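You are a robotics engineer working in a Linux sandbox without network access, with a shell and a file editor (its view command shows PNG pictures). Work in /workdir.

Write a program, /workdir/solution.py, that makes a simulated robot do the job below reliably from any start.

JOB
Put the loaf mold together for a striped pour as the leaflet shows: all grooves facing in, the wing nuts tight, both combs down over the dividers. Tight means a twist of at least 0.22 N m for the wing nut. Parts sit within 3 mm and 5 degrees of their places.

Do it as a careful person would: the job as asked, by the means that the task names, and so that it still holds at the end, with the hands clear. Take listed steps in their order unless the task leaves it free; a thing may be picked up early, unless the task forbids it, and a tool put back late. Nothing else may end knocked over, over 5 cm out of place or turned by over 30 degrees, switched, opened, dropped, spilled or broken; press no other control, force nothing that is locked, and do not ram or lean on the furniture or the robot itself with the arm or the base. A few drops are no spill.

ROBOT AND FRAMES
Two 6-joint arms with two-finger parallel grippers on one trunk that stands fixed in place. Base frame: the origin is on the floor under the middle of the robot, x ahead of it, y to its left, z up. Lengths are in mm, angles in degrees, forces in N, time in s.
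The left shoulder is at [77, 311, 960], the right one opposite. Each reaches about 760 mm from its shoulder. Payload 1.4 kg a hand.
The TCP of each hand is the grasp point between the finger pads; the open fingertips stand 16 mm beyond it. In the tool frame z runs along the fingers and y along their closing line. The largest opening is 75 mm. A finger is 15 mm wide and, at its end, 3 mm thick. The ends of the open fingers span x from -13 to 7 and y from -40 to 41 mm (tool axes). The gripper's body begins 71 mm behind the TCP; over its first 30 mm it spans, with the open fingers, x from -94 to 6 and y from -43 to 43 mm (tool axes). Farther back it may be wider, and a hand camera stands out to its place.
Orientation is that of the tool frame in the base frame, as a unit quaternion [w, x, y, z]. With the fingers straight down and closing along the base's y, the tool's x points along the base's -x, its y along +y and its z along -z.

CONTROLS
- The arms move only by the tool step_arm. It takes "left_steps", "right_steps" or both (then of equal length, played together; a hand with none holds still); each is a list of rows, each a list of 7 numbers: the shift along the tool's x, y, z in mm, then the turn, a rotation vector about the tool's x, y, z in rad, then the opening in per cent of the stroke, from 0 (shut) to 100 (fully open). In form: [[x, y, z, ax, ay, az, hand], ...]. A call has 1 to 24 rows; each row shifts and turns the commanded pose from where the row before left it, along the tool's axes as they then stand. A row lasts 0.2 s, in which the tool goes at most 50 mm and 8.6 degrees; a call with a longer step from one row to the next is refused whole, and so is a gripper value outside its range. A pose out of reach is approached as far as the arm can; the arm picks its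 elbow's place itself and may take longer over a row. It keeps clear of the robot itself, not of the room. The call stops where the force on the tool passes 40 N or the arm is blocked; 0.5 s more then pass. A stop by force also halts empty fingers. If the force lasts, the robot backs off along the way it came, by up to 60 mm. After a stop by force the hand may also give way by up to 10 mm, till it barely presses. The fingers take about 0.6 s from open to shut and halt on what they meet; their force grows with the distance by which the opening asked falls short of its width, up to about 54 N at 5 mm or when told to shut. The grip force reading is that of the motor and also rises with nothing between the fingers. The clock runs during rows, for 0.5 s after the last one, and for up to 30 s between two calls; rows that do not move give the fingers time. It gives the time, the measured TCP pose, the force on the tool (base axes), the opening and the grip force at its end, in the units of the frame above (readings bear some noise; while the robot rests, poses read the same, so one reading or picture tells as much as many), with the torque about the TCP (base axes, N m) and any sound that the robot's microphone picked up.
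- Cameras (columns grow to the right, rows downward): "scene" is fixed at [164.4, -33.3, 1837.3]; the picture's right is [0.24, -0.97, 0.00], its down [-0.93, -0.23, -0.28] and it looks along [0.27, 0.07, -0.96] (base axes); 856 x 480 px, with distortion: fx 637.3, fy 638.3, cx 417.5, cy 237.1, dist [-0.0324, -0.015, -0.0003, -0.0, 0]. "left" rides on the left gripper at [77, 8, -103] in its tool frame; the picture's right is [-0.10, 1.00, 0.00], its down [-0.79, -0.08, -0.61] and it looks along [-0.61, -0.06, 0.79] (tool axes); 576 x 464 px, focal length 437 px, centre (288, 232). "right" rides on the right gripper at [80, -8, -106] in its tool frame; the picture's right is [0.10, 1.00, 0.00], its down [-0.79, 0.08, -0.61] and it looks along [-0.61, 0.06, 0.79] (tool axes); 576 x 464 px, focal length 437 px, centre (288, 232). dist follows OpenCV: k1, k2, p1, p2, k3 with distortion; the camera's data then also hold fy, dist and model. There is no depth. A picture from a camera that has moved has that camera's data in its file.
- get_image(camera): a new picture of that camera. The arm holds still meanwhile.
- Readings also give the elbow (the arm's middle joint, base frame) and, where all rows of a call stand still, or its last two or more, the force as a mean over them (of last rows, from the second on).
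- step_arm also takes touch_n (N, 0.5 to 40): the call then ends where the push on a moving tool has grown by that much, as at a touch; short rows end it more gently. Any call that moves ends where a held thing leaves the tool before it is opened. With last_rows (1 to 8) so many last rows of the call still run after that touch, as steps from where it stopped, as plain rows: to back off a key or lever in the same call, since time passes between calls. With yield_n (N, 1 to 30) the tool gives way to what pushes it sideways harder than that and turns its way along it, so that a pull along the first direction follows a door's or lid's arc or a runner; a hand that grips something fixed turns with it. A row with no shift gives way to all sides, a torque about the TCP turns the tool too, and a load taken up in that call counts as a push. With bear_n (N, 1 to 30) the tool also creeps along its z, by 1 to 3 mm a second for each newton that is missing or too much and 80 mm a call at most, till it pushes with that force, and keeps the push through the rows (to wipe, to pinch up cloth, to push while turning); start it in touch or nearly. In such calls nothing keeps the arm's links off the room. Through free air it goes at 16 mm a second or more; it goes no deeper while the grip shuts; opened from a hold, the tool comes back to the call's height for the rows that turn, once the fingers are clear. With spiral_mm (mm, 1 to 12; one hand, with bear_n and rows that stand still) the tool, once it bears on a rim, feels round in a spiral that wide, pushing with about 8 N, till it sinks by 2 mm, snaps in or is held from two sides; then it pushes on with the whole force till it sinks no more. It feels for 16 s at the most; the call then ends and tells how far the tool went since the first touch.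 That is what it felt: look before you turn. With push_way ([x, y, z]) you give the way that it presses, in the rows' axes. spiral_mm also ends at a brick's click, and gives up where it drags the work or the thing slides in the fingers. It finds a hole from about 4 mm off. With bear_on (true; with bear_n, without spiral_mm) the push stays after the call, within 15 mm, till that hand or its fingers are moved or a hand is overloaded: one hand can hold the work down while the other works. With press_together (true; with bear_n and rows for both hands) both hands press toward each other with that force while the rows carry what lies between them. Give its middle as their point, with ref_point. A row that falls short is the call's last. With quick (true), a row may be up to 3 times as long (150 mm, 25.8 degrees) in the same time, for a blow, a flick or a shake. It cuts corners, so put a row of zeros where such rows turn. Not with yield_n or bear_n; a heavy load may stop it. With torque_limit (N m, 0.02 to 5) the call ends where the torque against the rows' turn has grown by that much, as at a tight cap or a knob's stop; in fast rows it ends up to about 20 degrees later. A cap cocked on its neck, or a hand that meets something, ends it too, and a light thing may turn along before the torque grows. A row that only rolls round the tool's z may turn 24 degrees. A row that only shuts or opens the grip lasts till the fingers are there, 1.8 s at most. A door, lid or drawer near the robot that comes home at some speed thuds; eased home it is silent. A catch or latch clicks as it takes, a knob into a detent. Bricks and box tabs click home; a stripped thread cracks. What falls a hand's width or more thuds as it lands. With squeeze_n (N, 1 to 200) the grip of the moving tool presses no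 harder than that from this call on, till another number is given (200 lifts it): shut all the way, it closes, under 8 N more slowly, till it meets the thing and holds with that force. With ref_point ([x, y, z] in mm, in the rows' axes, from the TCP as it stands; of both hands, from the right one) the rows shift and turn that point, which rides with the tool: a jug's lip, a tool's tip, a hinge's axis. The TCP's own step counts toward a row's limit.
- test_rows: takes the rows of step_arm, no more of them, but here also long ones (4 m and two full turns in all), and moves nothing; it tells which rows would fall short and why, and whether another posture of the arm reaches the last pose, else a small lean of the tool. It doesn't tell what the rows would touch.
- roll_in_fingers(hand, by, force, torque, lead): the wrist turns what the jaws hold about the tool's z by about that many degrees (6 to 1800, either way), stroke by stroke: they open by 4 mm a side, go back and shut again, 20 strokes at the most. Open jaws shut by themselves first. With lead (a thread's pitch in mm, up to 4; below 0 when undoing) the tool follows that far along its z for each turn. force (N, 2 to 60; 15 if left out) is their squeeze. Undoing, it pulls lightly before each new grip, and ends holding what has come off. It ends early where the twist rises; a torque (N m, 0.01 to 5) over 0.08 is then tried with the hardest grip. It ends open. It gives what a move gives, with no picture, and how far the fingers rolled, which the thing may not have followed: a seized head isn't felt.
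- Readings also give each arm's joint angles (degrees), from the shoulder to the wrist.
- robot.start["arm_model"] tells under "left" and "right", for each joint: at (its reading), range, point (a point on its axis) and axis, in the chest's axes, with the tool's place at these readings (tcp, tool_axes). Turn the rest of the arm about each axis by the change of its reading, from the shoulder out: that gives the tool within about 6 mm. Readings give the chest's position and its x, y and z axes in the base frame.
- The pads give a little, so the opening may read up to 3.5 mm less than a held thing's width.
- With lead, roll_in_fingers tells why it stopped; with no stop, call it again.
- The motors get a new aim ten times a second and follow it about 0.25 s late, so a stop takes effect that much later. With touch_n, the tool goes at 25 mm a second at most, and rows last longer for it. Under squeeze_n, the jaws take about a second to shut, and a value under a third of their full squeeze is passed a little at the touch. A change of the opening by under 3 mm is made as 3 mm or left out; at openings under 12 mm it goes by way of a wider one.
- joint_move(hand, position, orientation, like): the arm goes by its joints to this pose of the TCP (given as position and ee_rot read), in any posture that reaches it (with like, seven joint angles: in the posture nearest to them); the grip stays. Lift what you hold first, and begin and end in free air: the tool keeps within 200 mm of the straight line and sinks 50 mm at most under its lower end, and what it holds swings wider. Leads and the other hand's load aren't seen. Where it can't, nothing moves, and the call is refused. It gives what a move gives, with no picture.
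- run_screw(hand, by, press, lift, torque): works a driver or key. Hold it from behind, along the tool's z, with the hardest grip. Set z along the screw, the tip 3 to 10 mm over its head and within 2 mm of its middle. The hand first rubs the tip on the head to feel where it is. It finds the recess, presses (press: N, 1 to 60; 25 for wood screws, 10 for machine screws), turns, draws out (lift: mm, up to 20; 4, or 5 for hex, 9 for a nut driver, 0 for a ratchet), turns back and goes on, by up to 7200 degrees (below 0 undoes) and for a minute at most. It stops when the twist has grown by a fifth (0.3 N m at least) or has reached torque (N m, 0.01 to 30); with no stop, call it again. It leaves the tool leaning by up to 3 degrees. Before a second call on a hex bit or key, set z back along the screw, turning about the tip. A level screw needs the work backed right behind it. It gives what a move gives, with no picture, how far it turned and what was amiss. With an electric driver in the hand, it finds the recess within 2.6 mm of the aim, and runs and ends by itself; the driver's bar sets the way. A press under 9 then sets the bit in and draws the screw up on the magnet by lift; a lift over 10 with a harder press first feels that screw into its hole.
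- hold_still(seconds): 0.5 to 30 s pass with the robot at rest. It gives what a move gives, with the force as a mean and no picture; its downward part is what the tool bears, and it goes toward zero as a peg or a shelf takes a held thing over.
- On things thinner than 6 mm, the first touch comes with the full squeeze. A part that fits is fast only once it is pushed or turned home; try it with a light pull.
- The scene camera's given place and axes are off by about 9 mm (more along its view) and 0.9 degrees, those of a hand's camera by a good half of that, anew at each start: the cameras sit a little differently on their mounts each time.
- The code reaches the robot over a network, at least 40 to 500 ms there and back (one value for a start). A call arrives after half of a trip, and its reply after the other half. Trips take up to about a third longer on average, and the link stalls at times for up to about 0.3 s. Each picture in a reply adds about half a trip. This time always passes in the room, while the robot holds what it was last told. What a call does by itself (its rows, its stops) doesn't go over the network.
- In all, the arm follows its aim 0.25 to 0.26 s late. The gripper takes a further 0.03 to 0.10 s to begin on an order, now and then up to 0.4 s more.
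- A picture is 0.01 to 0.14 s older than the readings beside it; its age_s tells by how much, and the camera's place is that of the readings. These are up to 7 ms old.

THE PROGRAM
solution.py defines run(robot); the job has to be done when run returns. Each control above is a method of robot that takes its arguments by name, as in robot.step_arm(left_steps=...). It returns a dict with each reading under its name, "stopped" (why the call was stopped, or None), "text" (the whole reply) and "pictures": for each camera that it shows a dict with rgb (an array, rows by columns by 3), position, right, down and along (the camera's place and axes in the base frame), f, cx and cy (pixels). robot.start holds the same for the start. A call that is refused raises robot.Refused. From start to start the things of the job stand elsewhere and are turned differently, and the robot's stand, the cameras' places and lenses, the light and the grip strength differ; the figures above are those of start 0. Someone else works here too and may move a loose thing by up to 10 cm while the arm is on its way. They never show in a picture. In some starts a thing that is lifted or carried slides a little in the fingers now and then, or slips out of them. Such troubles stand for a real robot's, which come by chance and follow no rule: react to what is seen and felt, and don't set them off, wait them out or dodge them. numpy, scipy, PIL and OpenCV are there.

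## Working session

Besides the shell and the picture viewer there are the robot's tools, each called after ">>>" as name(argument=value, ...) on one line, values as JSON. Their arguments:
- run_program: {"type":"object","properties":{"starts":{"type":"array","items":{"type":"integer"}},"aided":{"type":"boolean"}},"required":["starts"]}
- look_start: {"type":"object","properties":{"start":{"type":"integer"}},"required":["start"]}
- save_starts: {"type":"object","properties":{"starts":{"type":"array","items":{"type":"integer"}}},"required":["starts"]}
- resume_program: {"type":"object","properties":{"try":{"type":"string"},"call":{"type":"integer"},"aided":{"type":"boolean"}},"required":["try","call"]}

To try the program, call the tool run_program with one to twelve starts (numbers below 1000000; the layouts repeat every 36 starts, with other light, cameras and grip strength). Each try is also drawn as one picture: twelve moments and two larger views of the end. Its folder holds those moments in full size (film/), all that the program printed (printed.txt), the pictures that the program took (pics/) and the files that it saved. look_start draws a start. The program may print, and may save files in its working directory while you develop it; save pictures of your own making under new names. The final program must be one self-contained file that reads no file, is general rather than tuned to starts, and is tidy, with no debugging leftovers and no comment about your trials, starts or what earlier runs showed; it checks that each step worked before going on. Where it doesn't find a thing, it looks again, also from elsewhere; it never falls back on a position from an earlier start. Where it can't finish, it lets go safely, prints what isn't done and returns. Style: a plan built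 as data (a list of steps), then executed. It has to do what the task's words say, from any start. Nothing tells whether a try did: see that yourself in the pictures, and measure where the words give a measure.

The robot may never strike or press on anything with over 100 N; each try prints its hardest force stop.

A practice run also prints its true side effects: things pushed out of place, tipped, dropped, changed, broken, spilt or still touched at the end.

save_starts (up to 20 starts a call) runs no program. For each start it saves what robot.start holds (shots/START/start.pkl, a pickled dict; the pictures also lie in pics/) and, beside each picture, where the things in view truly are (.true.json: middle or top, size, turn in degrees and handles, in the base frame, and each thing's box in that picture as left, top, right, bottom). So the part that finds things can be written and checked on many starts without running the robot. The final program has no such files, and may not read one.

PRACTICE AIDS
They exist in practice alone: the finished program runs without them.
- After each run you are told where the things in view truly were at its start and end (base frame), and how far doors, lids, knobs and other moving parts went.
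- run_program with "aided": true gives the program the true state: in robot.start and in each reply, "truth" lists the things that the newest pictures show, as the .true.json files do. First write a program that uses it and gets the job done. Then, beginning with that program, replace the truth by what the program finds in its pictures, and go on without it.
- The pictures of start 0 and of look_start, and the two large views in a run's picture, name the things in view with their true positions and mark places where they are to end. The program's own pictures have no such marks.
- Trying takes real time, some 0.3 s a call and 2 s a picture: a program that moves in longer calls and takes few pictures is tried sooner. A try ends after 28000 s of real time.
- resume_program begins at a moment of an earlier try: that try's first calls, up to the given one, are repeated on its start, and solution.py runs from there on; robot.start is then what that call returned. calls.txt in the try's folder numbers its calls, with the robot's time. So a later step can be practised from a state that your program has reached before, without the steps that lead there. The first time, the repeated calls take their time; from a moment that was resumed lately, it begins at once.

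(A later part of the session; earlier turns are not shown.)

```bash
cd /workdir; cat src/a_kin.py src/b_shapes.py
```

```text
import math
import time
import numpy as np
import cv2
from scipy.sparse.csgraph import dijkstra
from scipy.spatial.transform import Rotation

# ---------------------------------------------------------------- frames

X, Y, Z = np.eye(3)


def unit(v):
    v = np.asarray(v, float)
    return v / (np.linalg.norm(v) + 1e-12)


def rot(v):
    """Rotation matrix of a rotation vector in radians."""
    return cv2.Rodrigues(np.asarray(v, float).reshape(3, 1))[0]


def rotvec(R):
    return Rotation.from_matrix(R).as_rotvec()


def turn(axis, degrees):
    return rot(unit(axis) * math.radians(degrees))


def frame(R=None, p=(0, 0, 0)):
    T = np.eye(4)
    if R is not None:
        T[:3, :3] = R
    T[:3, 3] = p
    return T


def inv(T):
    return frame(T[:3, :3].T, -T[:3, :3].T @ T[:3, 3])


def apply(T, points):
    return np.asarray(points, float) @ T[:3, :3].T + T[:3, 3]


def shifted(T, d):
    return frame(T[:3, :3], T[:3, 3] + np.asarray(d, float))


def turned_about(T, R, point):
    point = np.asarray(point, float)
    return frame(R @ T[:3, :3], R @ (T[:3, 3] - point) + point)


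def between(A, B, s):
    R = rot(s * rotvec(B[:3, :3] @ A[:3, :3].T)) @ A[:3, :3]
    return frame(R, A[:3, 3] + s * (B[:3, 3] - A[:3, 3]))


def apart(A, B):
    """Distance in mm and angle in degrees between two frames."""
    c = (np.trace(A[:3, :3].T @ B[:3, :3]) - 1) / 2
    return float(np.linalg.norm(A[:3, 3] - B[:3, 3])), math.degrees(math.acos(min(1, max(-1, c))))


def twist(T):
    return np.concatenate([T[:3, 3], rotvec(T[:3, :3])])


def untwist(x):
    return frame(rot(x[3:]), x[:3])


def adjoint(T):
    R, (x, y, z) = T[:3, :3], T[:3, 3]
    A = np.zeros((6, 6))
    A[:3, :3] = A[3:, 3:] = R
    A[:3, 3:] = np.array([[0, -z, y], [z, 0, -x], [-y, x, 0]]) @ R
    return A


def spread(mm, degrees, about=None):
    """Covariance of a pose; `about` is the frame, in the pose's own axes, that the figures refer to."""
    S = np.diag(np.concatenate([np.broadcast_to(mm, 3), np.radians(np.broadcast_to(degrees, 3))]) ** 2)
    return S if about is None else adjoint(about) @ S @ adjoint(about).T


def heading(v):
    return math.degrees(math.atan2(v[1], v[0]))


def wrap(a, period=360.0):
    return (a + period / 2) % period - period / 2


def level(degrees):
    return np.array([math.cos(math.radians(degrees)), math.sin(math.radians(degrees)), 0.0])


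def axes_zy(z, y):
    z = unit(z)
    y = unit(y - z * (np.asarray(y, float) @ z))
    return np.column_stack([np.cross(y, z), y, z])


# ---------------------------------------------------------------- arms

SIDE = {'left': -1, 'right': 1}
OTHER = {'left': 'right', 'right': 'left'}
LIMITS = np.array([[-148, 173], [-88, 118], [2, 175], [-88, 88], [2, 178], [-118, 118]], float)
UPPER, FORE, FORE_BEND = 264.0, math.hypot(245, 60), math.atan2(60, 245)
WRIST, HAND, CRANK = 74.0, 166.3, 44.0
TOOL_DOWN = np.diag([-1.0, 1.0, -1.0])


def shoulder(hand):
    return np.array([60.0, -300.0 * SIDE[hand], 960.0])


def _rx(a):
    c, s = math.cos(a), math.sin(a)
    return np.array([[1, 0, 0], [0, c, -s], [0, s, c]])


def _ry(a):
    c, s = math.cos(a), math.sin(a)
    return np.array([[c, 0, s], [0, 1, 0], [-s, 0, c]])


def _rz(a):
    c, s = math.cos(a), math.sin(a)
    return np.array([[c, -s, 0], [s, c, 0], [0, 0, 1]])


def chain(hand, q):
    """Tool frame, joint points and joint axes for six joint angles."""
    s = SIDE[hand]
    a = np.radians(q)
    R0 = _rz(s * a[0])
    p0 = shoulder(hand)
    p1 = p0 + R0[:, 0] * 20
    R1 = R0 @ _ry(a[1])
    p2 = p1 + R1[:, 2] * UPPER
    R2 = R1 @ _ry(a[2] - math.pi / 2)
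    p3 = p2 + R2 @ [245.0, 0, 60.0]
    R3 = R2 @ _ry(a[3] - math.pi / 2)
    p4 = p3 - R3[:, 2] * WRIST
    R4 = R3 @ _rx(-s * (a[4] - math.pi / 2))
    R5 = R4 @ _rz(-s * a[5])
    T = frame(R5 @ TOOL_DOWN, p4 + R5 @ [-CRANK, 0, -HAND])
    y = R0[:, 1]
    return T, np.array([p0, p1, p2, p3, p4, p4]), np.array([s * Z, y, y, y, -s * R3[:, 0], -s * R4[:, 2]])


def forward(hand, q):
    return chain(hand, q)[0]


def inverse(hand, T):
    """Elbow-up joint angles for a tool frame, or None beyond the arm's length."""
    s = SIDE[hand]
    R5 = T[:3, :3] @ TOOL_DOWN
    w = T[:3, 3] - R5 @ [-CRANK, 0, -HAND] - shoulder(hand)
    az = math.atan2(w[1], w[0])
    M = _rz(-az) @ R5
    pitch = math.atan2(M[0, 2], M[2, 2])
    M = _ry(-pitch) @ M
    yaw = math.atan2(-M[1, 2], M[2, 2])
    M = _rx(-yaw) @ M
    roll = math.atan2(M[1, 0], M[0, 0])
    r = math.hypot(w[0], w[1]) - 20 + WRIST * math.sin(pitch)
    h = w[2] + WRIST * math.cos(pitch)
    c = (r * r + h * h - UPPER ** 2 - FORE ** 2) / (2 * UPPER * FORE)
    if abs(c) > 1:
        return None
    bend = math.acos(c)
    a1 = math.atan2(r, h) - math.atan2(FORE * math.sin(bend), UPPER + FORE * c)
    a2 = bend + FORE_BEND
    q = np.degrees([s * az, a1, a2, pitch + math.pi - a1 - a2, math.pi / 2 - s * yaw, -s * roll])
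    q[3] = wrap(q[3])
    return q


def slack(q):
    """Degrees left to the nearest joint limit; a nearly straight elbow counts as one."""
    if q is None:
        return -99.0
    return float(min((q - LIMITS[:, 0]).min(), (LIMITS[:, 1] - q).min(), (q[2] - 25) * 0.5))


# ---------------------------------------------------------------- shapes of the parts

TABLE = 740.0
BOARD_THICK, BASE_THICK, WALL_HIGH = 8.0, 20.0, 70.0
STUD_X, STUD_Y, STUD_TOP = 78.0, 61.0, 98.0
GROOVE_X, NOTCH_X, NOTCH_DEEP, LANE = 107.0, 33.0, 8.0, 25.0
HUB_RADIUS, HUB_HIGH, WING_THICK = 7.5, 9.6, 3.0
WING = [(7.3, 2.9), (11.6, 4.7), (17.1, 11.2), (17.5, 14.0), (16.0, 18.3), (13.2, 19.2), (9.8, 18.4), (5.6, 9.8)]
BOTH = (-1, 1)
FAR = 999.0


class Shape:
    """Solid boxes, convex edges with their two face normals, and upright rods."""

    def __init__(self, colour, boxes, edges=(), normals=(), rods=(), rounding=0.0):
        self.colour, self.rods, self.rounding = colour, list(rods), rounding
        self.boxes = np.array(boxes, float).reshape(-1, 2, 3)
        self.edges = np.array(edges, float).reshape(-1, 2, 3)
        self.normals = np.array(normals, float).reshape(-1, 2, 3)
        self.bounds = np.array([self.boxes[:, 0].min(0), self.boxes[:, 1].max(0)])
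        self.hull = self.bounds[None]

    @property
    def middle(self):
        return self.bounds.mean(0)

    @property
    def corners(self):
        return np.array([[self.bounds[i, 0], self.bounds[j, 1], self.bounds[k, 2]]
                         for i in (0, 1) for j in (0, 1) for k in (0, 1)])

    def add_edges(self, edges, normals):
        self.edges = np.concatenate([self.edges, edges])
        self.normals = np.concatenate([self.normals, normals])

    def add_ring(self, centre, radius, face, rim=False, sides=12):
        """The mouth of an upright hole, or the rim of an upright cylinder, on the face with this normal."""
        points = np.array([centre + radius * 1.02 * level(360 * k / sides) for k in range(sides + 1)])
        self.add_edges(np.stack([points[:-1], points[1:]], 1),
                       [[face, level(360 * (k + 0.5) / sides) if rim else face] for k in range(sides)])


def joined(items):
    """Merge (low, high, tag) items that continue each other along one axis."""
    for k in (2, 1, 0):
        rest = [j for j in range(3) if j != k]
        merged = []
        for lo, hi, tag in sorted(items, key=lambda it: it[0][k]):
            for m in merged:
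                if m[2] == tag and m[1][k] == lo[k] and all(m[0][j] == lo[j] and m[1][j] == hi[j] for j in rest):
                    m[1][k] = hi[k]
                    break
            else:
                merged.append((list(lo), list(hi), tag))
        items = merged
    return items


def carved(colour, length, thickness, height, rounding=0.0, cuts=()):
    """A block standing on z = 0, less the given boxes."""
    lo, hi = [-length / 2, -thickness / 2, 0.0], [length / 2, thickness / 2, height]
    g = [sorted({lo[k], hi[k]} | {min(max(c[j][k], lo[k]), hi[k]) for c in cuts for j in (0, 1)}) for k in range(3)]
    mid = np.stack(np.meshgrid(*[(np.array(a[1:]) + a[:-1]) / 2 for a in g], indexing='ij'), -1)
    solid = np.ones(mid.shape[:3], bool)
    for a, b in cuts:
        solid &= ~((mid > a) & (mid < b)).all(-1)
    cells = [([g[k][c[k]] for k in range(3)], [g[k][c[k] + 1] for k in range(3)], 0) for c in np.argwhere(solid)]
    lines = []
    for k in range(3):
        a, b = (k + 1) % 3, (k + 2) % 3
        M = np.transpose(np.pad(solid, 1), (k, a, b)).astype(int)[1:-1]
        count = M[:, :-1, :-1] + M[:, 1:, :-1] + M[:, :-1, 1:] + M[:, 1:, 1:]
        for i, j, m in np.argwhere(count == 1):
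            p = np.zeros((2, 3))
            p[:, k], p[:, a], p[:, b] = g[k][i:i + 2], g[a][j], g[b][m]
            n = np.zeros((2, 3))
            n[0, a] = 1 if M[i, j, m:m + 2].any() else -1
            n[1, b] = 1 if M[i, j:j + 2, m].any() else -1
            lines.append((p[0], p[1], tuple(n.ravel())))
    lines = joined(lines)
    return Shape(colour, [c[:2] for c in joined(cells)], [e[:2] for e in lines], [e[2] for e in lines], rounding=rounding)


def cut(x, width, y=(-FAR, FAR), z=(-FAR, FAR)):
    return [x - width / 2, y[0], z[0]], [x + width / 2, y[1], z[1]]


def wall_shape():
    wall = carved('white', 250, 22, WALL_HIGH, 0.0, [cut(s * GROOVE_X, 13, y=(-FAR, -5)) for s in BOTH] +
                  [cut(s * NOTCH_X, 9.5, z=(WALL_HIGH - NOTCH_DEEP, FAR)) for s in BOTH])
    for s in BOTH:
        wall.add_ring(np.array([s * STUD_X, 0, WALL_HIGH]), 3.85, Z)
        wall.add_ring(np.array([s * STUD_X, 0, 0]), 3.85, -Z)
    return wall


def base_shape():
    slab = carved('white', 270, 160, BASE_THICK)
    studs = [(i * STUD_X, j * STUD_Y, BASE_THICK, STUD_TOP - 1, 2.85) for i in BOTH for j in BOTH]
    boxes = [slab.boxes[0]] + [[[x - 2, y - 2, BASE_THICK], [x + 2, y + 2, STUD_TOP]] for x, y, *_ in studs]
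    base = Shape('white', boxes, slab.edges, slab.normals, studs, 0.7)
    base.hull = base.boxes + [[-1, -1, 0], [1, 1, 0]]
    return base


def nut_shape():
    half = WING_THICK / 2
    boxes = [[[-a, -b, 0], [a, b, HUB_HIGH]] for a, b in ((6.7, 3), (5.1, 5.1), (3, 6.7))]
    for s in BOTH:
        for r0, r1, z0, z1 in ((7, 11.5, 5, 12), (9, 15, 9, 16), (11, 17.1, 12, 15), (10.5, 16, 15, 18.8)):
            boxes.append([[min(s * r0, s * r1), -half, z0], [max(s * r0, s * r1), half, z1]])
    nut = Shape('metal', boxes, rods=[(0, 0, 0, HUB_HIGH, HUB_RADIUS)])
    for s in BOTH:
        points = np.array([[s * r, 0, z] for r, z in WING])
            outward = s * unit(np.cross(Y, b - a))
            nut.add_edges([[a + t * half * Y, b + t * half * Y] for t in BOTH], [[t * Y, outward] for t in BOTH])
    for z, face in ((0, -Z), (HUB_HIGH, Z)):
        nut.add_ring(z * Z, HUB_RADIUS, face, rim=True, sides=16)
        nut.add_ring(z * Z, 3.0, face, sides=8)
    nut.bounds = np.array([[-17.5, -HUB_RADIUS, 0], [17.5, HUB_RADIUS, 19.2]])
    nut.hull = np.array([[[-HUB_RADIUS, -HUB_RADIUS, 0], [HUB_RADIUS, HUB_RADIUS, HUB_HIGH]], [[-17.5, -half, 4], [17.5, half, 19.2]]])
    return nut


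# Every part stands on z = 0 with its length along x and its grooves, if any, toward -y.
SHAPES = {
    'base': base_shape(),
    'wall': wall_shape(),
    'plate': carved('teal', 110.6, 11.8, WALL_HIGH, 0.25, [cut(k * LANE, 5, y=(-FAR, -0.8)) for k in (-1, 0, 1)]),
    'divider': carved('pink', 209, 3, 85, 0.3),
    'comb': carved('yellow', 144, 8, 38, 0.7, [cut(k * LANE, 5.4, z=(-FAR, 24)) for k in (-1, 0, 1)]),
    'nut': nut_shape(),
    'board': carved('blue', 280, 240, BOARD_THICK, 1.2),
    'leaflet': carved('white', 420, 2, 297),
}
KILOGRAMS = {'wall': 0.35, 'plate': 0.08, 'divider': 0.06, 'comb': 0.04, 'nut': 0.02, 'base': 0.0}


# ---------------------------------------------------------------- shape of the gripper

STROKE = 75.0
# A finger's outer front edge, inner back edge and inner front edge: x, distance from the pad, z.
FINGER_OUTER = [(6.7, 2.2, 13.4), (6.7, 3.05, 10), (6.8, 4.2, 3), (6.9, 5.55, -5), (7.0, 7.1, -14), (7.2, 11.05, -24),
                (7.3, 15.5, -35), (7.5, 20.0, -46)]
FINGER_BACK = [(-5.1, 0, 13.4), (-8.0, 0, 10), (-12.7, 0, 5), (-18.25, 0.1, -1), (-23.3, 0.4, -7), (-28.4, 0.7, -13),
               (-33.5, 1.0, -19), (-38.5, 1.3, -25)]
FINGER_INNER = [(6.7, 0, 13.4), (6.9, 0.35, -5), (7.3, 2.2, -35)]
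# Slabs that enclose a finger: upper z, lower z, reach toward -x, thickness.
FINGER_SLABS = [(14.5, 10, 8, 3.2), (10, 4, 14, 4.3), (4, -4, 21, 5.7), (-4, -14, 30, 7.4), (-14, -22, 37, 10.5),
                (-22, -30, 45, 13.8), (-30, -38, 56, 17), (-38, -48, 74, 21), (-48, -71, 94, 26)]
HAND_BOXES = [([-94, -50, -101], [10, 50, -62]), ([-84, -40, -205], [-6, 40, -101])]


def gripper_shape(gap, camera=None):
    """Both fingers and the palm in the tool frame; with the camera's place, also the camera and its arm."""
    boxes, edges, normals = [], [], []
    for s in BOTH:
        A, B, C = (np.array(line) * [1, s, 1] + s * gap / 2 * Y for line in (FINGER_OUTER, FINGER_BACK, FINGER_INNER))
        edges += [[A[0], C[0]], [C[0], B[0]], C[:2], C[1:]]
        normals += [[X, Z], [-s * Y, Z], [X, -s * Y], [X, -s * Y]]
        for k in range(len(A) - 1):
            edges += [A[k:k + 2], B[k:k + 2]]
            normals += [[X, s * unit(np.cross(X, A[k + 1] - A[k]))], [-s * Y, unit(np.cross(Y, B[k + 1] - B[k]))]]
        for hi, lo, back, thick in FINGER_SLABS:
            inner, outer = s * gap / 2, s * (gap / 2 + thick)
            boxes.append([[-back, min(inner, outer), lo], [7.5, max(inner, outer), hi]])
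    boxes += HAND_BOXES
    if camera is not None:
        boxes += [[camera + [-18, -18, -30], camera + [28, 18, 12]], [[-6, -18, -160], [camera[0], 18, -112]]]
    gripper = Shape('dark', boxes, edges, normals)
    gripper.hull = gripper.boxes
    return gripper
```

```bash
cd /workdir; cat src/c_fit.py src/d_belief.py
```

```text
# ---------------------------------------------------------------- pictures

CHROMA = {'white': (0.0, 0.0), 'wood': (0.19, -0.30), 'blue': (-0.25, 0.22), 'teal': (-0.70, 0.04),
          'pink': (0.46, 0.17), 'yellow': (0.16, -0.85)}
CHROMA_SPREAD = {'white': 0.07, 'wood': 0.08, 'blue': 0.09, 'teal': 0.19, 'pink': 0.16, 'yellow': 0.19}


def camera_frame(picture):
    R = np.column_stack([picture['right'], picture['down'], picture['along']])
    return frame(Rotation.from_matrix(R).as_matrix(), picture['position'])


def log_chroma(image):
    v = np.log(image + 8)
    return v[..., 0] - v[..., 1], v[..., 2] - v[..., 1]


def colour_cast(rgb):
    """The camera's tint, from where the wood and the neutral surfaces lie in chroma."""
    small = cv2.blur(rgb[..., :3].astype(np.float32), (5, 5))[::4, ::4]
    a, b = log_chroma(small[small.max(-1) > 45])
    hist = np.histogram2d(a, b, 120, [[-0.6, 0.6], [-0.7, 0.5]])[0]
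    hist = np.sqrt(cv2.GaussianBlur(hist, (0, 0), 2.0))
    best = (-1.0, 0.0, 0.0)
    for i in range(-12, 19):
        for j in range(-20, 13):
            score = sum(w * hist[int(round(CHROMA[c][0] * 100)) + 60 + i, int(round(CHROMA[c][1] * 100)) + 70 + j]
                        for c, w in (('white', 2.0), ('wood', 1.0), ('blue', 0.3)))
            best = max(best, (score, i / 100, j / 100))
    return np.array(best[1:])


class View:
    """A picture taken by `camera`, with each pixel's share in every colour class."""

    def __init__(self, picture, camera, cast):
        self.camera = camera
        self.f = np.array([picture['f'], picture.get('fy') or picture['f']])
        self.centre = np.array([picture['cx'], picture['cy']]) - 0.5
        self.rgb = np.ascontiguousarray(picture['rgb'][..., :3])
        self.size = np.array(self.rgb.shape[1::-1])
        self.smooth = cv2.GaussianBlur(self.rgb.astype(np.float32), (0, 0), 0.6)
        a, b = log_chroma(cv2.GaussianBlur(self.smooth, (0, 0), 0.6))
        a, b = a - np.float32(cast[0]), b - np.float32(cast[1])
        like = {c: np.exp(-1.5 * np.sqrt(((a - u) ** 2 + (b - v) ** 2) / CHROMA_SPREAD[c] ** 2 + 1)) + np.float32(1e-9)
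                for c, (u, v) in CHROMA.items()}
        total = sum(like.values())
        self.share = {c: v / total for c, v in like.items()}
        bright = np.maximum(np.maximum(self.smooth[..., 0], self.smooth[..., 1]), self.smooth[..., 2])
        limit = np.float32(0.5 * np.percentile(bright[::4, ::4], 85) + 1)
        light = 1 / (1 + np.exp(np.clip(10 * (limit - bright) / limit, -20, 20)))
        neutral = self.share['white']
        self.share.update(metal=neutral, white=neutral * light, dark=neutral * (1 - light))

    @property
    def T(self):
        return self.camera.T

    def pixels(self, points):
        """Pixels of points given in the camera's frame."""
        return points[..., :2] / np.maximum(points[..., 2:], 1.0) * self.f + self.centre

    def project(self, points):
        return self.pixels(apply(inv(self.T), points))

    def inside(self, uv, margin=2):
        return ((uv >= margin) & (uv <= self.size - 1 - margin)).all(-1)

    def on_level(self, uv, z):
        """Where the rays through these pixels meet the horizontal plane at z."""
        xy = (np.asarray(uv, float) - self.centre) / self.f
        T = self.T
        d = np.concatenate([xy, np.ones_like(xy[..., :1])], -1) @ T[:3, :3].T
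        return T[:3, 3] + d * (z - T[2, 3]) / np.minimum(d[..., 2:], -1e-3)


def lookup(image, uv):
    flat = uv.astype(np.float32).reshape(-1, 2)
    rows = np.zeros((len(flat) // 1024 + 1, 1024, 2), np.float32)
    rows.reshape(-1, 2)[:len(flat)] = flat
    out = cv2.remap(image, rows, None, cv2.INTER_LINEAR, borderMode=cv2.BORDER_REPLICATE)
    return out.reshape(-1, *image.shape[2:])[:len(flat)].reshape(uv.shape[:-1] + image.shape[2:])


def ray_spans(boxes, origin, direction):
    inverse_direction = 1 / np.where(np.abs(direction) < 1e-9, 1e-9, direction)[:, None]
    t0 = (boxes[None, :, 0] - origin[:, None]) * inverse_direction
    t1 = (boxes[None, :, 1] - origin[:, None]) * inverse_direction
    lo, hi = np.minimum(t0, t1), np.maximum(t0, t1)
    return (np.maximum(np.maximum(lo[..., 0], lo[..., 1]), lo[..., 2]),
            np.minimum(np.minimum(hi[..., 0], hi[..., 1]), hi[..., 2]))


def sight(points, eye, solids, colour=None):
    """Which points the (shape, pose) solids hide from the eye, and which have that colour behind them."""
    hidden, backed = np.zeros(len(points), bool), np.zeros(len(points), bool)
    way = eye - points
    length = np.linalg.norm(way, axis=1)
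    way = way / length[:, None]
    for shape, T in solids:
        R = T[:3, :3]
        p, d = (points - T[:3, 3]) @ R, way @ R
        near, far = ray_spans(shape.bounds[None], p, d)
        hit = np.flatnonzero(far[:, 0] > near[:, 0])
        if len(hit):
            near, far = ray_spans(shape.boxes, p[hit], d[hit])
            hidden[hit] |= ((far > np.maximum(near, 0) + 0.6) & (near < length[hit, None] - 35)).any(1)
            if shape.colour == colour:
                backed[hit] |= (np.minimum(far, -1) > near).any(1)
    return hidden, backed


# ---------------------------------------------------------------- fitting outlines

SPACING = 5.0
PEAKS = 5


def outline(shape, eye):
    """Edges, their face normals and whether they belong to a bare metal rod, as seen from the eye."""
    corner = shape.normals.sum(1)
    way = eye - shape.edges.mean(1)
    tangent_point = np.cross(shape.edges[:, 1] - shape.edges[:, 0], way)
    tangent_point *= np.sign((tangent_point * corner).sum(1))[:, None]
    crease = (np.einsum('ijk,ik->ij', shape.normals, way) > 0).all(1)
    bulge = np.where(crease[:, None], corner, tangent_point)
    bulge = bulge / (np.linalg.norm(bulge, axis=1, keepdims=True) + 1e-9) - corner
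    square = np.abs((shape.normals[:, 0] * shape.normals[:, 1]).sum(1)) < 0.01
    edges, normals = [shape.edges + (shape.rounding * bulge * square[:, None])[:, None]], [shape.normals]
    for x, y, z0, z1, r in shape.rods:
        toward = unit([eye[0] - x, eye[1] - y, 0])
        for s in BOTH:
            side = s * np.array([-toward[1], toward[0], 0])
            edges.append(np.array([[[x, y, z0], [x, y, z1]]]) + side * r)
            normals.append(np.array([[side + toward, side - toward]]) * math.sqrt(0.5))
    edges = np.concatenate(edges)
    return edges, np.concatenate(normals), np.arange(len(edges)) >= len(shape.edges)


class Trace:
    """The points along a shape's edges that a view shows, and how they move in it with the shape's pose."""

    def __init__(self, view, shape, T, solids, spacing=SPACING):
        self.view, self.shape, self.count, self.seen = view, shape, 0, 0.0
        camera = view.T
        to_camera = inv(camera) @ T
        eye = inv(to_camera)[:3, 3]
        edges, normals, rod = outline(shape, eye)
        way = eye - edges.mean(1)
        facing = np.einsum('ijk,ik->ij', normals, way) > 0
        span = edges[:, 1] - edges[:, 0]
        distance = np.maximum(np.linalg.norm(way, axis=1), 60)
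        n = np.ceil(np.linalg.norm(span, axis=1) * view.f[0] / distance / spacing).astype(int) * facing.any(1)
        e = np.repeat(np.arange(len(n)), n)
        along = (np.arange(len(e)) - np.repeat(np.cumsum(n) - n, n) + 0.5) / n[e]
        P = edges[e, 0] + span[e] * along[:, None]
        Q = apply(to_camera, P)
        uv = view.pixels(Q)
        step = view.pixels(Q + (span[e] / n[e, None]) @ to_camera[:3, :3].T) - uv
        size = np.linalg.norm(step, axis=1)
        keep = np.flatnonzero((Q[:, 2] > 30) & view.inside(uv, 3) & (size * n[e] > 1.5))
        if not len(keep):
            return
        proud = apply(T, P[keep] + normals[e[keep]].sum(1) * shape.rounding)
        own = [] if shape.colour == 'dark' else [(shape, T)]
        hidden, backed = sight(proud, camera[:3, 3], own + solids, shape.colour)
        keep, backed = keep[~hidden], backed[~hidden]
        if not len(keep):
            return
        e, P, Q, uv, size = e[keep], P[keep], Q[keep], uv[keep], size[keep]
        self.tangent = step[keep] / size[:, None]
        across = np.column_stack([-self.tangent[:, 1], self.tangent[:, 0]])
        outward = view.pixels(Q + normals[e].sum(1) @ to_camera[:3, :3].T * 0.2) - uv
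        across *= np.where((outward * across).sum(1) < 0, -1, 1)[:, None]
        self.count, self.edge, self.points, self.uv, self.across = len(e), e, P, uv, across
        self.rod = rod[e] & (shape.colour != 'metal')
        self.contour = ~facing[e].all(1) & ~backed & ~self.rod
        self.width = np.minimum(size * n[e] / 4, 1.8)
        underside = (normals[e] @ T[2, :3]).min(1) < -0.9
        self.weight = np.minimum(1, size / SPACING) * np.where(self.rod, 0.6, 1) * np.where(underside, 0.3, 1)
        self.seen, self.scale = float(self.weight.sum()), float(np.median(Q[:, 2]) / view.f[0])
        g = across * view.f / Q[:, 2:]
        g = np.column_stack([g, -(g * Q[:, :2]).sum(1) / Q[:, 2]]) @ to_camera[:3, :3]
        self.J = np.hstack([g, np.cross(P, g)])

    def doubt(self, S):
        """By how many pixels the edges may be off for a pose with this covariance."""
        return float(np.sqrt(np.percentile(((self.J @ S) * self.J).sum(1), 85)))

    def probe(self, reach):
        """Find the picture's edges within reach across each point."""
        view = self.view
        t = np.arange(-reach - 3, reach + 4, dtype=float)
        line = self.uv[:, None] + self.across[:, None] * t[None, :, None]
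        side = (self.tangent * self.width[:, None])[:, None]
        colour = (lookup(view.smooth, line - side) + lookup(view.smooth, line) + lookup(view.smooth, line + side)) / 3
        slope = np.linalg.norm(colour[:, 2:] - colour[:, :-2], axis=-1)
        contrast = slope[:, 2:-2] / (colour[:, 3:-3].mean(-1) + 40)
        a, b, c = slope[:, 1:-3], slope[:, 2:-2], slope[:, 3:-1]
        strength = contrast ** 2 / (contrast ** 2 + 0.09 ** 2) * ((b >= a) & (b > c)) * view.inside(line[:, 3:-3])
        own = lookup(view.share[self.shape.colour], line)
        inner, outer = own[:, 1:-5], own[:, 5:-1]
        gate = np.where(self.contour[:, None], inner * (1 - 0.7 * outer), np.maximum(inner, outer))
        strength *= np.where(self.rod[:, None], 0.6, 0.1 + 0.9 * gate)
        place = t[3:-3] + np.clip(0.5 * (a - c) / np.minimum(a - 2 * b + c, -1e-6), -0.5, 0.5)
        best = np.argsort(-strength, axis=1)[:, :PEAKS]
        self.offsets, self.strengths = np.take_along_axis(place, best, 1), np.take_along_axis(strength, best, 1)

    def likeness(self, x, blur):
        return self.strengths * np.exp(-0.5 * ((self.offsets - (self.J @ x)[:, None]) / blur) ** 2)

    def settle(self, x, mean, H, blurs, weight):
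        """Slide the pose onto the nearest edges; gives it and what the edges tell about it."""
        for blur in blurs:
            like = self.likeness(x, blur)
            total = like.sum(1)
            aim = (like * self.offsets).sum(1) / (total + 1e-12)
            w = weight * total / (total + 0.04) / max(blur, 1.0) ** 2
            information = (self.J.T * w) @ self.J
            x = np.linalg.solve(H + information, H @ mean + self.J.T @ (w * aim))
        return x, information

    def search(self, mean, S, H, reach):
        """Draw poses from the belief and settle the most promising ones."""
        rng = np.random.default_rng(0)
        some = rng.permutation(self.count)[:300]
        draws = mean + rng.normal(size=(40 * reach, 6)) @ np.linalg.cholesky(S).T
        blur = max(1.5, reach / 10)
        t = np.arange(-reach - 1, reach + 2)
        profile = (self.strengths[some, :, None] * np.exp(-0.5 * ((self.offsets[some, :, None] - t) / blur) ** 2)).max(1)
        index = np.clip(np.rint(draws @ self.J[some].T).astype(int) + reach + 1, 0, len(t) - 1)
        score = (profile * self.weight[some, None])[np.arange(len(some)), index].sum(1)
        blurs = np.repeat(np.geomspace(blur * 1.3, 1.3, 4), 2)
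        ends = [self.settle(x, mean, H, blurs, self.weight)[0] for x in [np.zeros(6), *draws[np.argsort(-score)[:6]]]]
        return max(ends, key=lambda x: self.weight @ np.log1p(self.likeness(x, 1.5).sum(1) / 0.15) - (x - mean) @ H @ (x - mean))

    def support(self, x=np.zeros(6)):
        """Per point, how well an edge of the picture lies under it."""
        return (np.minimum(self.strengths / 0.25, 1) * (np.abs(self.offsets - (self.J @ x)[:, None]) < 1.3)).max(1)


class Match:
    """The pose near T, within the covariance S, at which a shape's edges lie on the picture's."""

    def __init__(self, view, shape, T, S, solids, trace=None):
        self.T, self.support, self.seen = T, 0.0, 0.0
        trace = trace or Trace(view, shape, T, solids)
        if not trace.count:
            return
        H = np.linalg.inv(S)
        reach = int(min(60, 3 * trace.doubt(S) + 3))
        while trace.count and reach > 6:
            trace.probe(reach)
            self.T = self.T @ untwist(trace.search(twist(inv(self.T) @ T), S, H, reach))
            trace, reach = Trace(view, shape, self.T, solids), reach * 2 // 5
        if not trace.count:
            return
        trace.probe(5)
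        # The points of one edge share its error, so a long edge counts for less than their sum.
        weight = trace.weight / (1 + 0.08 * np.bincount(trace.edge, trace.weight))[trace.edge]
        x, self.information = trace.settle(np.zeros(6), twist(inv(self.T) @ T), H, (2, 1.5, 1.2, 1, 1, 0.8, 0.7, 0.7), weight)
        self.T = self.T @ untwist(x)
        self.shift = twist(inv(T) @ self.T)
        self.surprise = float(self.shift @ H @ self.shift)
        self.seen, self.support = trace.seen, float(trace.weight @ trace.support(x) / trace.seen)


def face_points(shape, eye, count=160):
    """Points spread over the faces of a shape that look toward the eye."""
    rng = np.random.default_rng(1)
    size = shape.boxes[:, 1] - shape.boxes[:, 0]
    way = eye - shape.boxes.mean(1)
    area = (size.prod(1)[:, None] / size * np.abs(way) / np.linalg.norm(way, axis=1, keepdims=True)).ravel()
    box, axis = np.divmod(rng.choice(len(area), count, p=area / area.sum()), 3)
    share = rng.uniform(0.1, 0.9, (count, 3))
    share[np.arange(count), axis] = way[box, axis] > 0
    return shape.boxes[box, 0] + share * size[box]


def presence(view, shape, T, solids):
    """How much of the shape's visible surface has its colour, and which share of that surface is visible."""
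    eye = view.T[:3, 3]
    points = apply(T, face_points(shape, apply(inv(T), eye)))
    uv = view.project(points)
    shown = view.inside(uv) & ((points - eye) @ view.T[:3, 2] > 30) & ~sight(points, eye, solids)[0]
    if not shown.any():
        return 0.0, 0.0
    colour = 'metal' if shape.colour == 'white' else shape.colour
    return float(lookup(view.share[colour], uv[shown]).mean()), float(shown.mean())


# ---------------------------------------------------------------- what is believed about the world

class Thing:
    """A part, a board or a camera, placed in the world or on a parent."""

    size = 6

    def __init__(self, kind, local, parent=None):
        self.kind, self.shape, self.local, self.parent = kind, SHAPES.get(kind), local, parent
        self.sightings = self.misses = 0

    @property
    def T(self):
        return self.local if self.parent is None else self.parent.T @ self.local

    @property
    def middle(self):
        return apply(self.T, self.shape.middle)

    def nudge(self, x):
        self.local = self.local @ untwist(x)


class Tool:
    """A hand's true frame: its joint readings, corrected by a model of the arm's errors."""

    size = 28
    OFFSET, PLAY, SAG, STAND, FINGERS = slice(0, 6), slice(6, 12), slice(12, 16), slice(16, 22), slice(22, 28)
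    PLAY_SPREAD = 0.12
    SPREAD = np.concatenate([[1, 1.2, 1.2, 2, 2, 2.5], [PLAY_SPREAD] * 6, [0.04, 0.06, 0.3, 0.4],
                             [7, 5, 5], np.radians([0.3, 0.5, 0.3]), [1.5] * 3, np.radians([0.4] * 3)])

    def __init__(self, hand, q):
        self.hand, self.q, self.load, self.parent = hand, q, 0.0, None
        self.errors = np.zeros(self.size)
        self.errors[self.SAG] = 0.05, 0.08, 0.4, 0.5
        self.nudge(0)

    def nudge(self, x):
        self.errors = self.errors + x
        self.stand = frame(None, shoulder(self.hand)) @ untwist(self.errors[self.STAND]) @ frame(None, -shoulder(self.hand))
        self.fingers = untwist(self.errors[self.FINGERS])
        self.T = self.place(self.q)

    def torques(self, q):
        """Rough gravity torques in N m on the second to the fifth joint."""
        a = np.radians(q)
        pitch, yaw = a[1] + a[2] + a[3] - math.pi, a[4] - math.pi / 2
        hand = 0.65 + 1.7 * self.load
        wrist = -(1.0 + 0.7 * self.load + hand * math.cos(yaw)) * math.sin(pitch) + 0.1
        elbow = wrist + (4.5 + 2.5 * self.load) * math.sin(a[1] + a[2] - FORE_BEND)
        return np.array([elbow + (7.6 + 2.6 * self.load) * math.sin(a[1]), elbow, wrist, -hand * math.sin(yaw) * math.cos(pitch)])

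    def bend(self, q):
        bend = self.errors[self.OFFSET] + self.errors[self.PLAY]
        bend[1:5] += self.errors[self.SAG] * self.torques(q)
        return bend

    def bent(self, q):
        return q + self.bend(q + self.bend(q))

    def place(self, q):
        """The true tool frame at these joint readings."""
        return self.stand @ forward(self.hand, self.bent(q)) @ self.fingers

    def solve(self, T):
        """The joint readings at which the tool truly stands at T, or None."""
        bent = inverse(self.hand, inv(self.stand) @ T @ inv(self.fingers))
        return None if bent is None else bent - self.bend(bent)

    def basis(self):
        """How the tool frame moves with each error."""
        bent = self.bent(self.q)
        T, points, axes = chain(self.hand, bent)
        joints = np.radians(np.vstack([(np.cross(axes, T[:3, 3] - points) @ T[:3, :3]).T, (axes @ T[:3, :3]).T]))
        stand = adjoint(inv(T) @ frame(None, shoulder(self.hand)))
        return np.hstack([joints, joints, joints[:, 1:5] * self.torques(bent), stand, np.eye(6)])


class Belief:
    """A Kalman filter over the arms' errors, the cameras' mounts and the poses of all things."""

    def __init__(self):
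        self.nodes, self.P = [], np.zeros((0, 0))

    def slot(self, node):
        start = sum(n.size for n in self.nodes[:self.nodes.index(node)])
        return slice(start, start + node.size)

    def add(self, node, S):
        self.nodes.append(node)
        self.P = np.pad(self.P, (0, node.size))
        self.loosen(node, S)
        return node

    def remove(self, node):
        slot = self.slot(node)
        self.P = np.delete(np.delete(self.P, slot, 0), slot, 1)
        self.nodes.remove(node)

    def loosen(self, node, S):
        slot = self.slot(node)
        self.P[slot, slot] += S

    def put(self, thing, local, parent, S):
        """Forget where a thing was; it now stands at `local` on `parent`."""
        slot = self.slot(thing)
        self.P[slot], self.P[:, slot] = 0, 0
        self.P[slot, slot] = S
        thing.local, thing.parent, thing.misses = local, parent, 0

    def follow(self, tool, q):
        """Joints that have moved take up their play anew."""
        kept = np.exp(-np.abs(q - tool.q) / 1.5)
        start = self.slot(tool).start
        offset, play = start + np.arange(6), start + 6 + np.arange(6)
        self.P[play] *= kept[:, None]
        self.P[:, play] *= kept
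        self.P[play, play] += (1 - kept ** 2) * Tool.PLAY_SPREAD ** 2
        self.P[offset, offset] += (1 - kept) ** 4 * 0.02 ** 2
        tool.errors[Tool.PLAY] *= kept
        tool.q = q
        tool.nudge(0)

    def jacobian(self, node):
        C = np.zeros((6, len(self.P)))
        if isinstance(node, Tool):
            C[:, self.slot(node)] = node.basis()
            return C
        if node.parent is not None:
            C = adjoint(inv(node.local)) @ self.jacobian(node.parent)
        if node in self.nodes:
            C[:, self.slot(node)] = np.eye(6)
        return C

    def relative(self, node, anchor):
        """How a node's pose in the anchor's frame moves with the state."""
        return self.jacobian(node) - adjoint(inv(node.T) @ anchor.T) @ self.jacobian(anchor)

    def covariance(self, node, anchor):
        C = self.relative(node, anchor)
        return C @ self.P @ C.T

    def absorb(self, C, S, shift, information):
        """Take in a pose that was fitted under the covariance S of the function C of the state."""
        PC = self.P @ C.T
        x = PC @ np.linalg.solve(S, shift)
        self.P -= PC @ information @ np.linalg.solve(np.eye(6) + S @ information, PC.T)
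        self.P = (self.P + self.P.T) / 2
        for node in self.nodes:
            node.nudge(x[self.slot(node)])

    def measure(self, view, thing, solids, trace):
        """Fit a thing in a view; gives the match and a function that takes it in."""
        C = self.relative(thing, view.camera)
        floor = spread(0.3 * trace.scale, 0.05, frame(None, trace.points.mean(0)))
        S = C @ self.P @ C.T + floor
        found = Match(view, thing.shape, thing.T, S, solids, trace)
        return found, lambda: self.absorb(C, S, found.shift, found.information)
```

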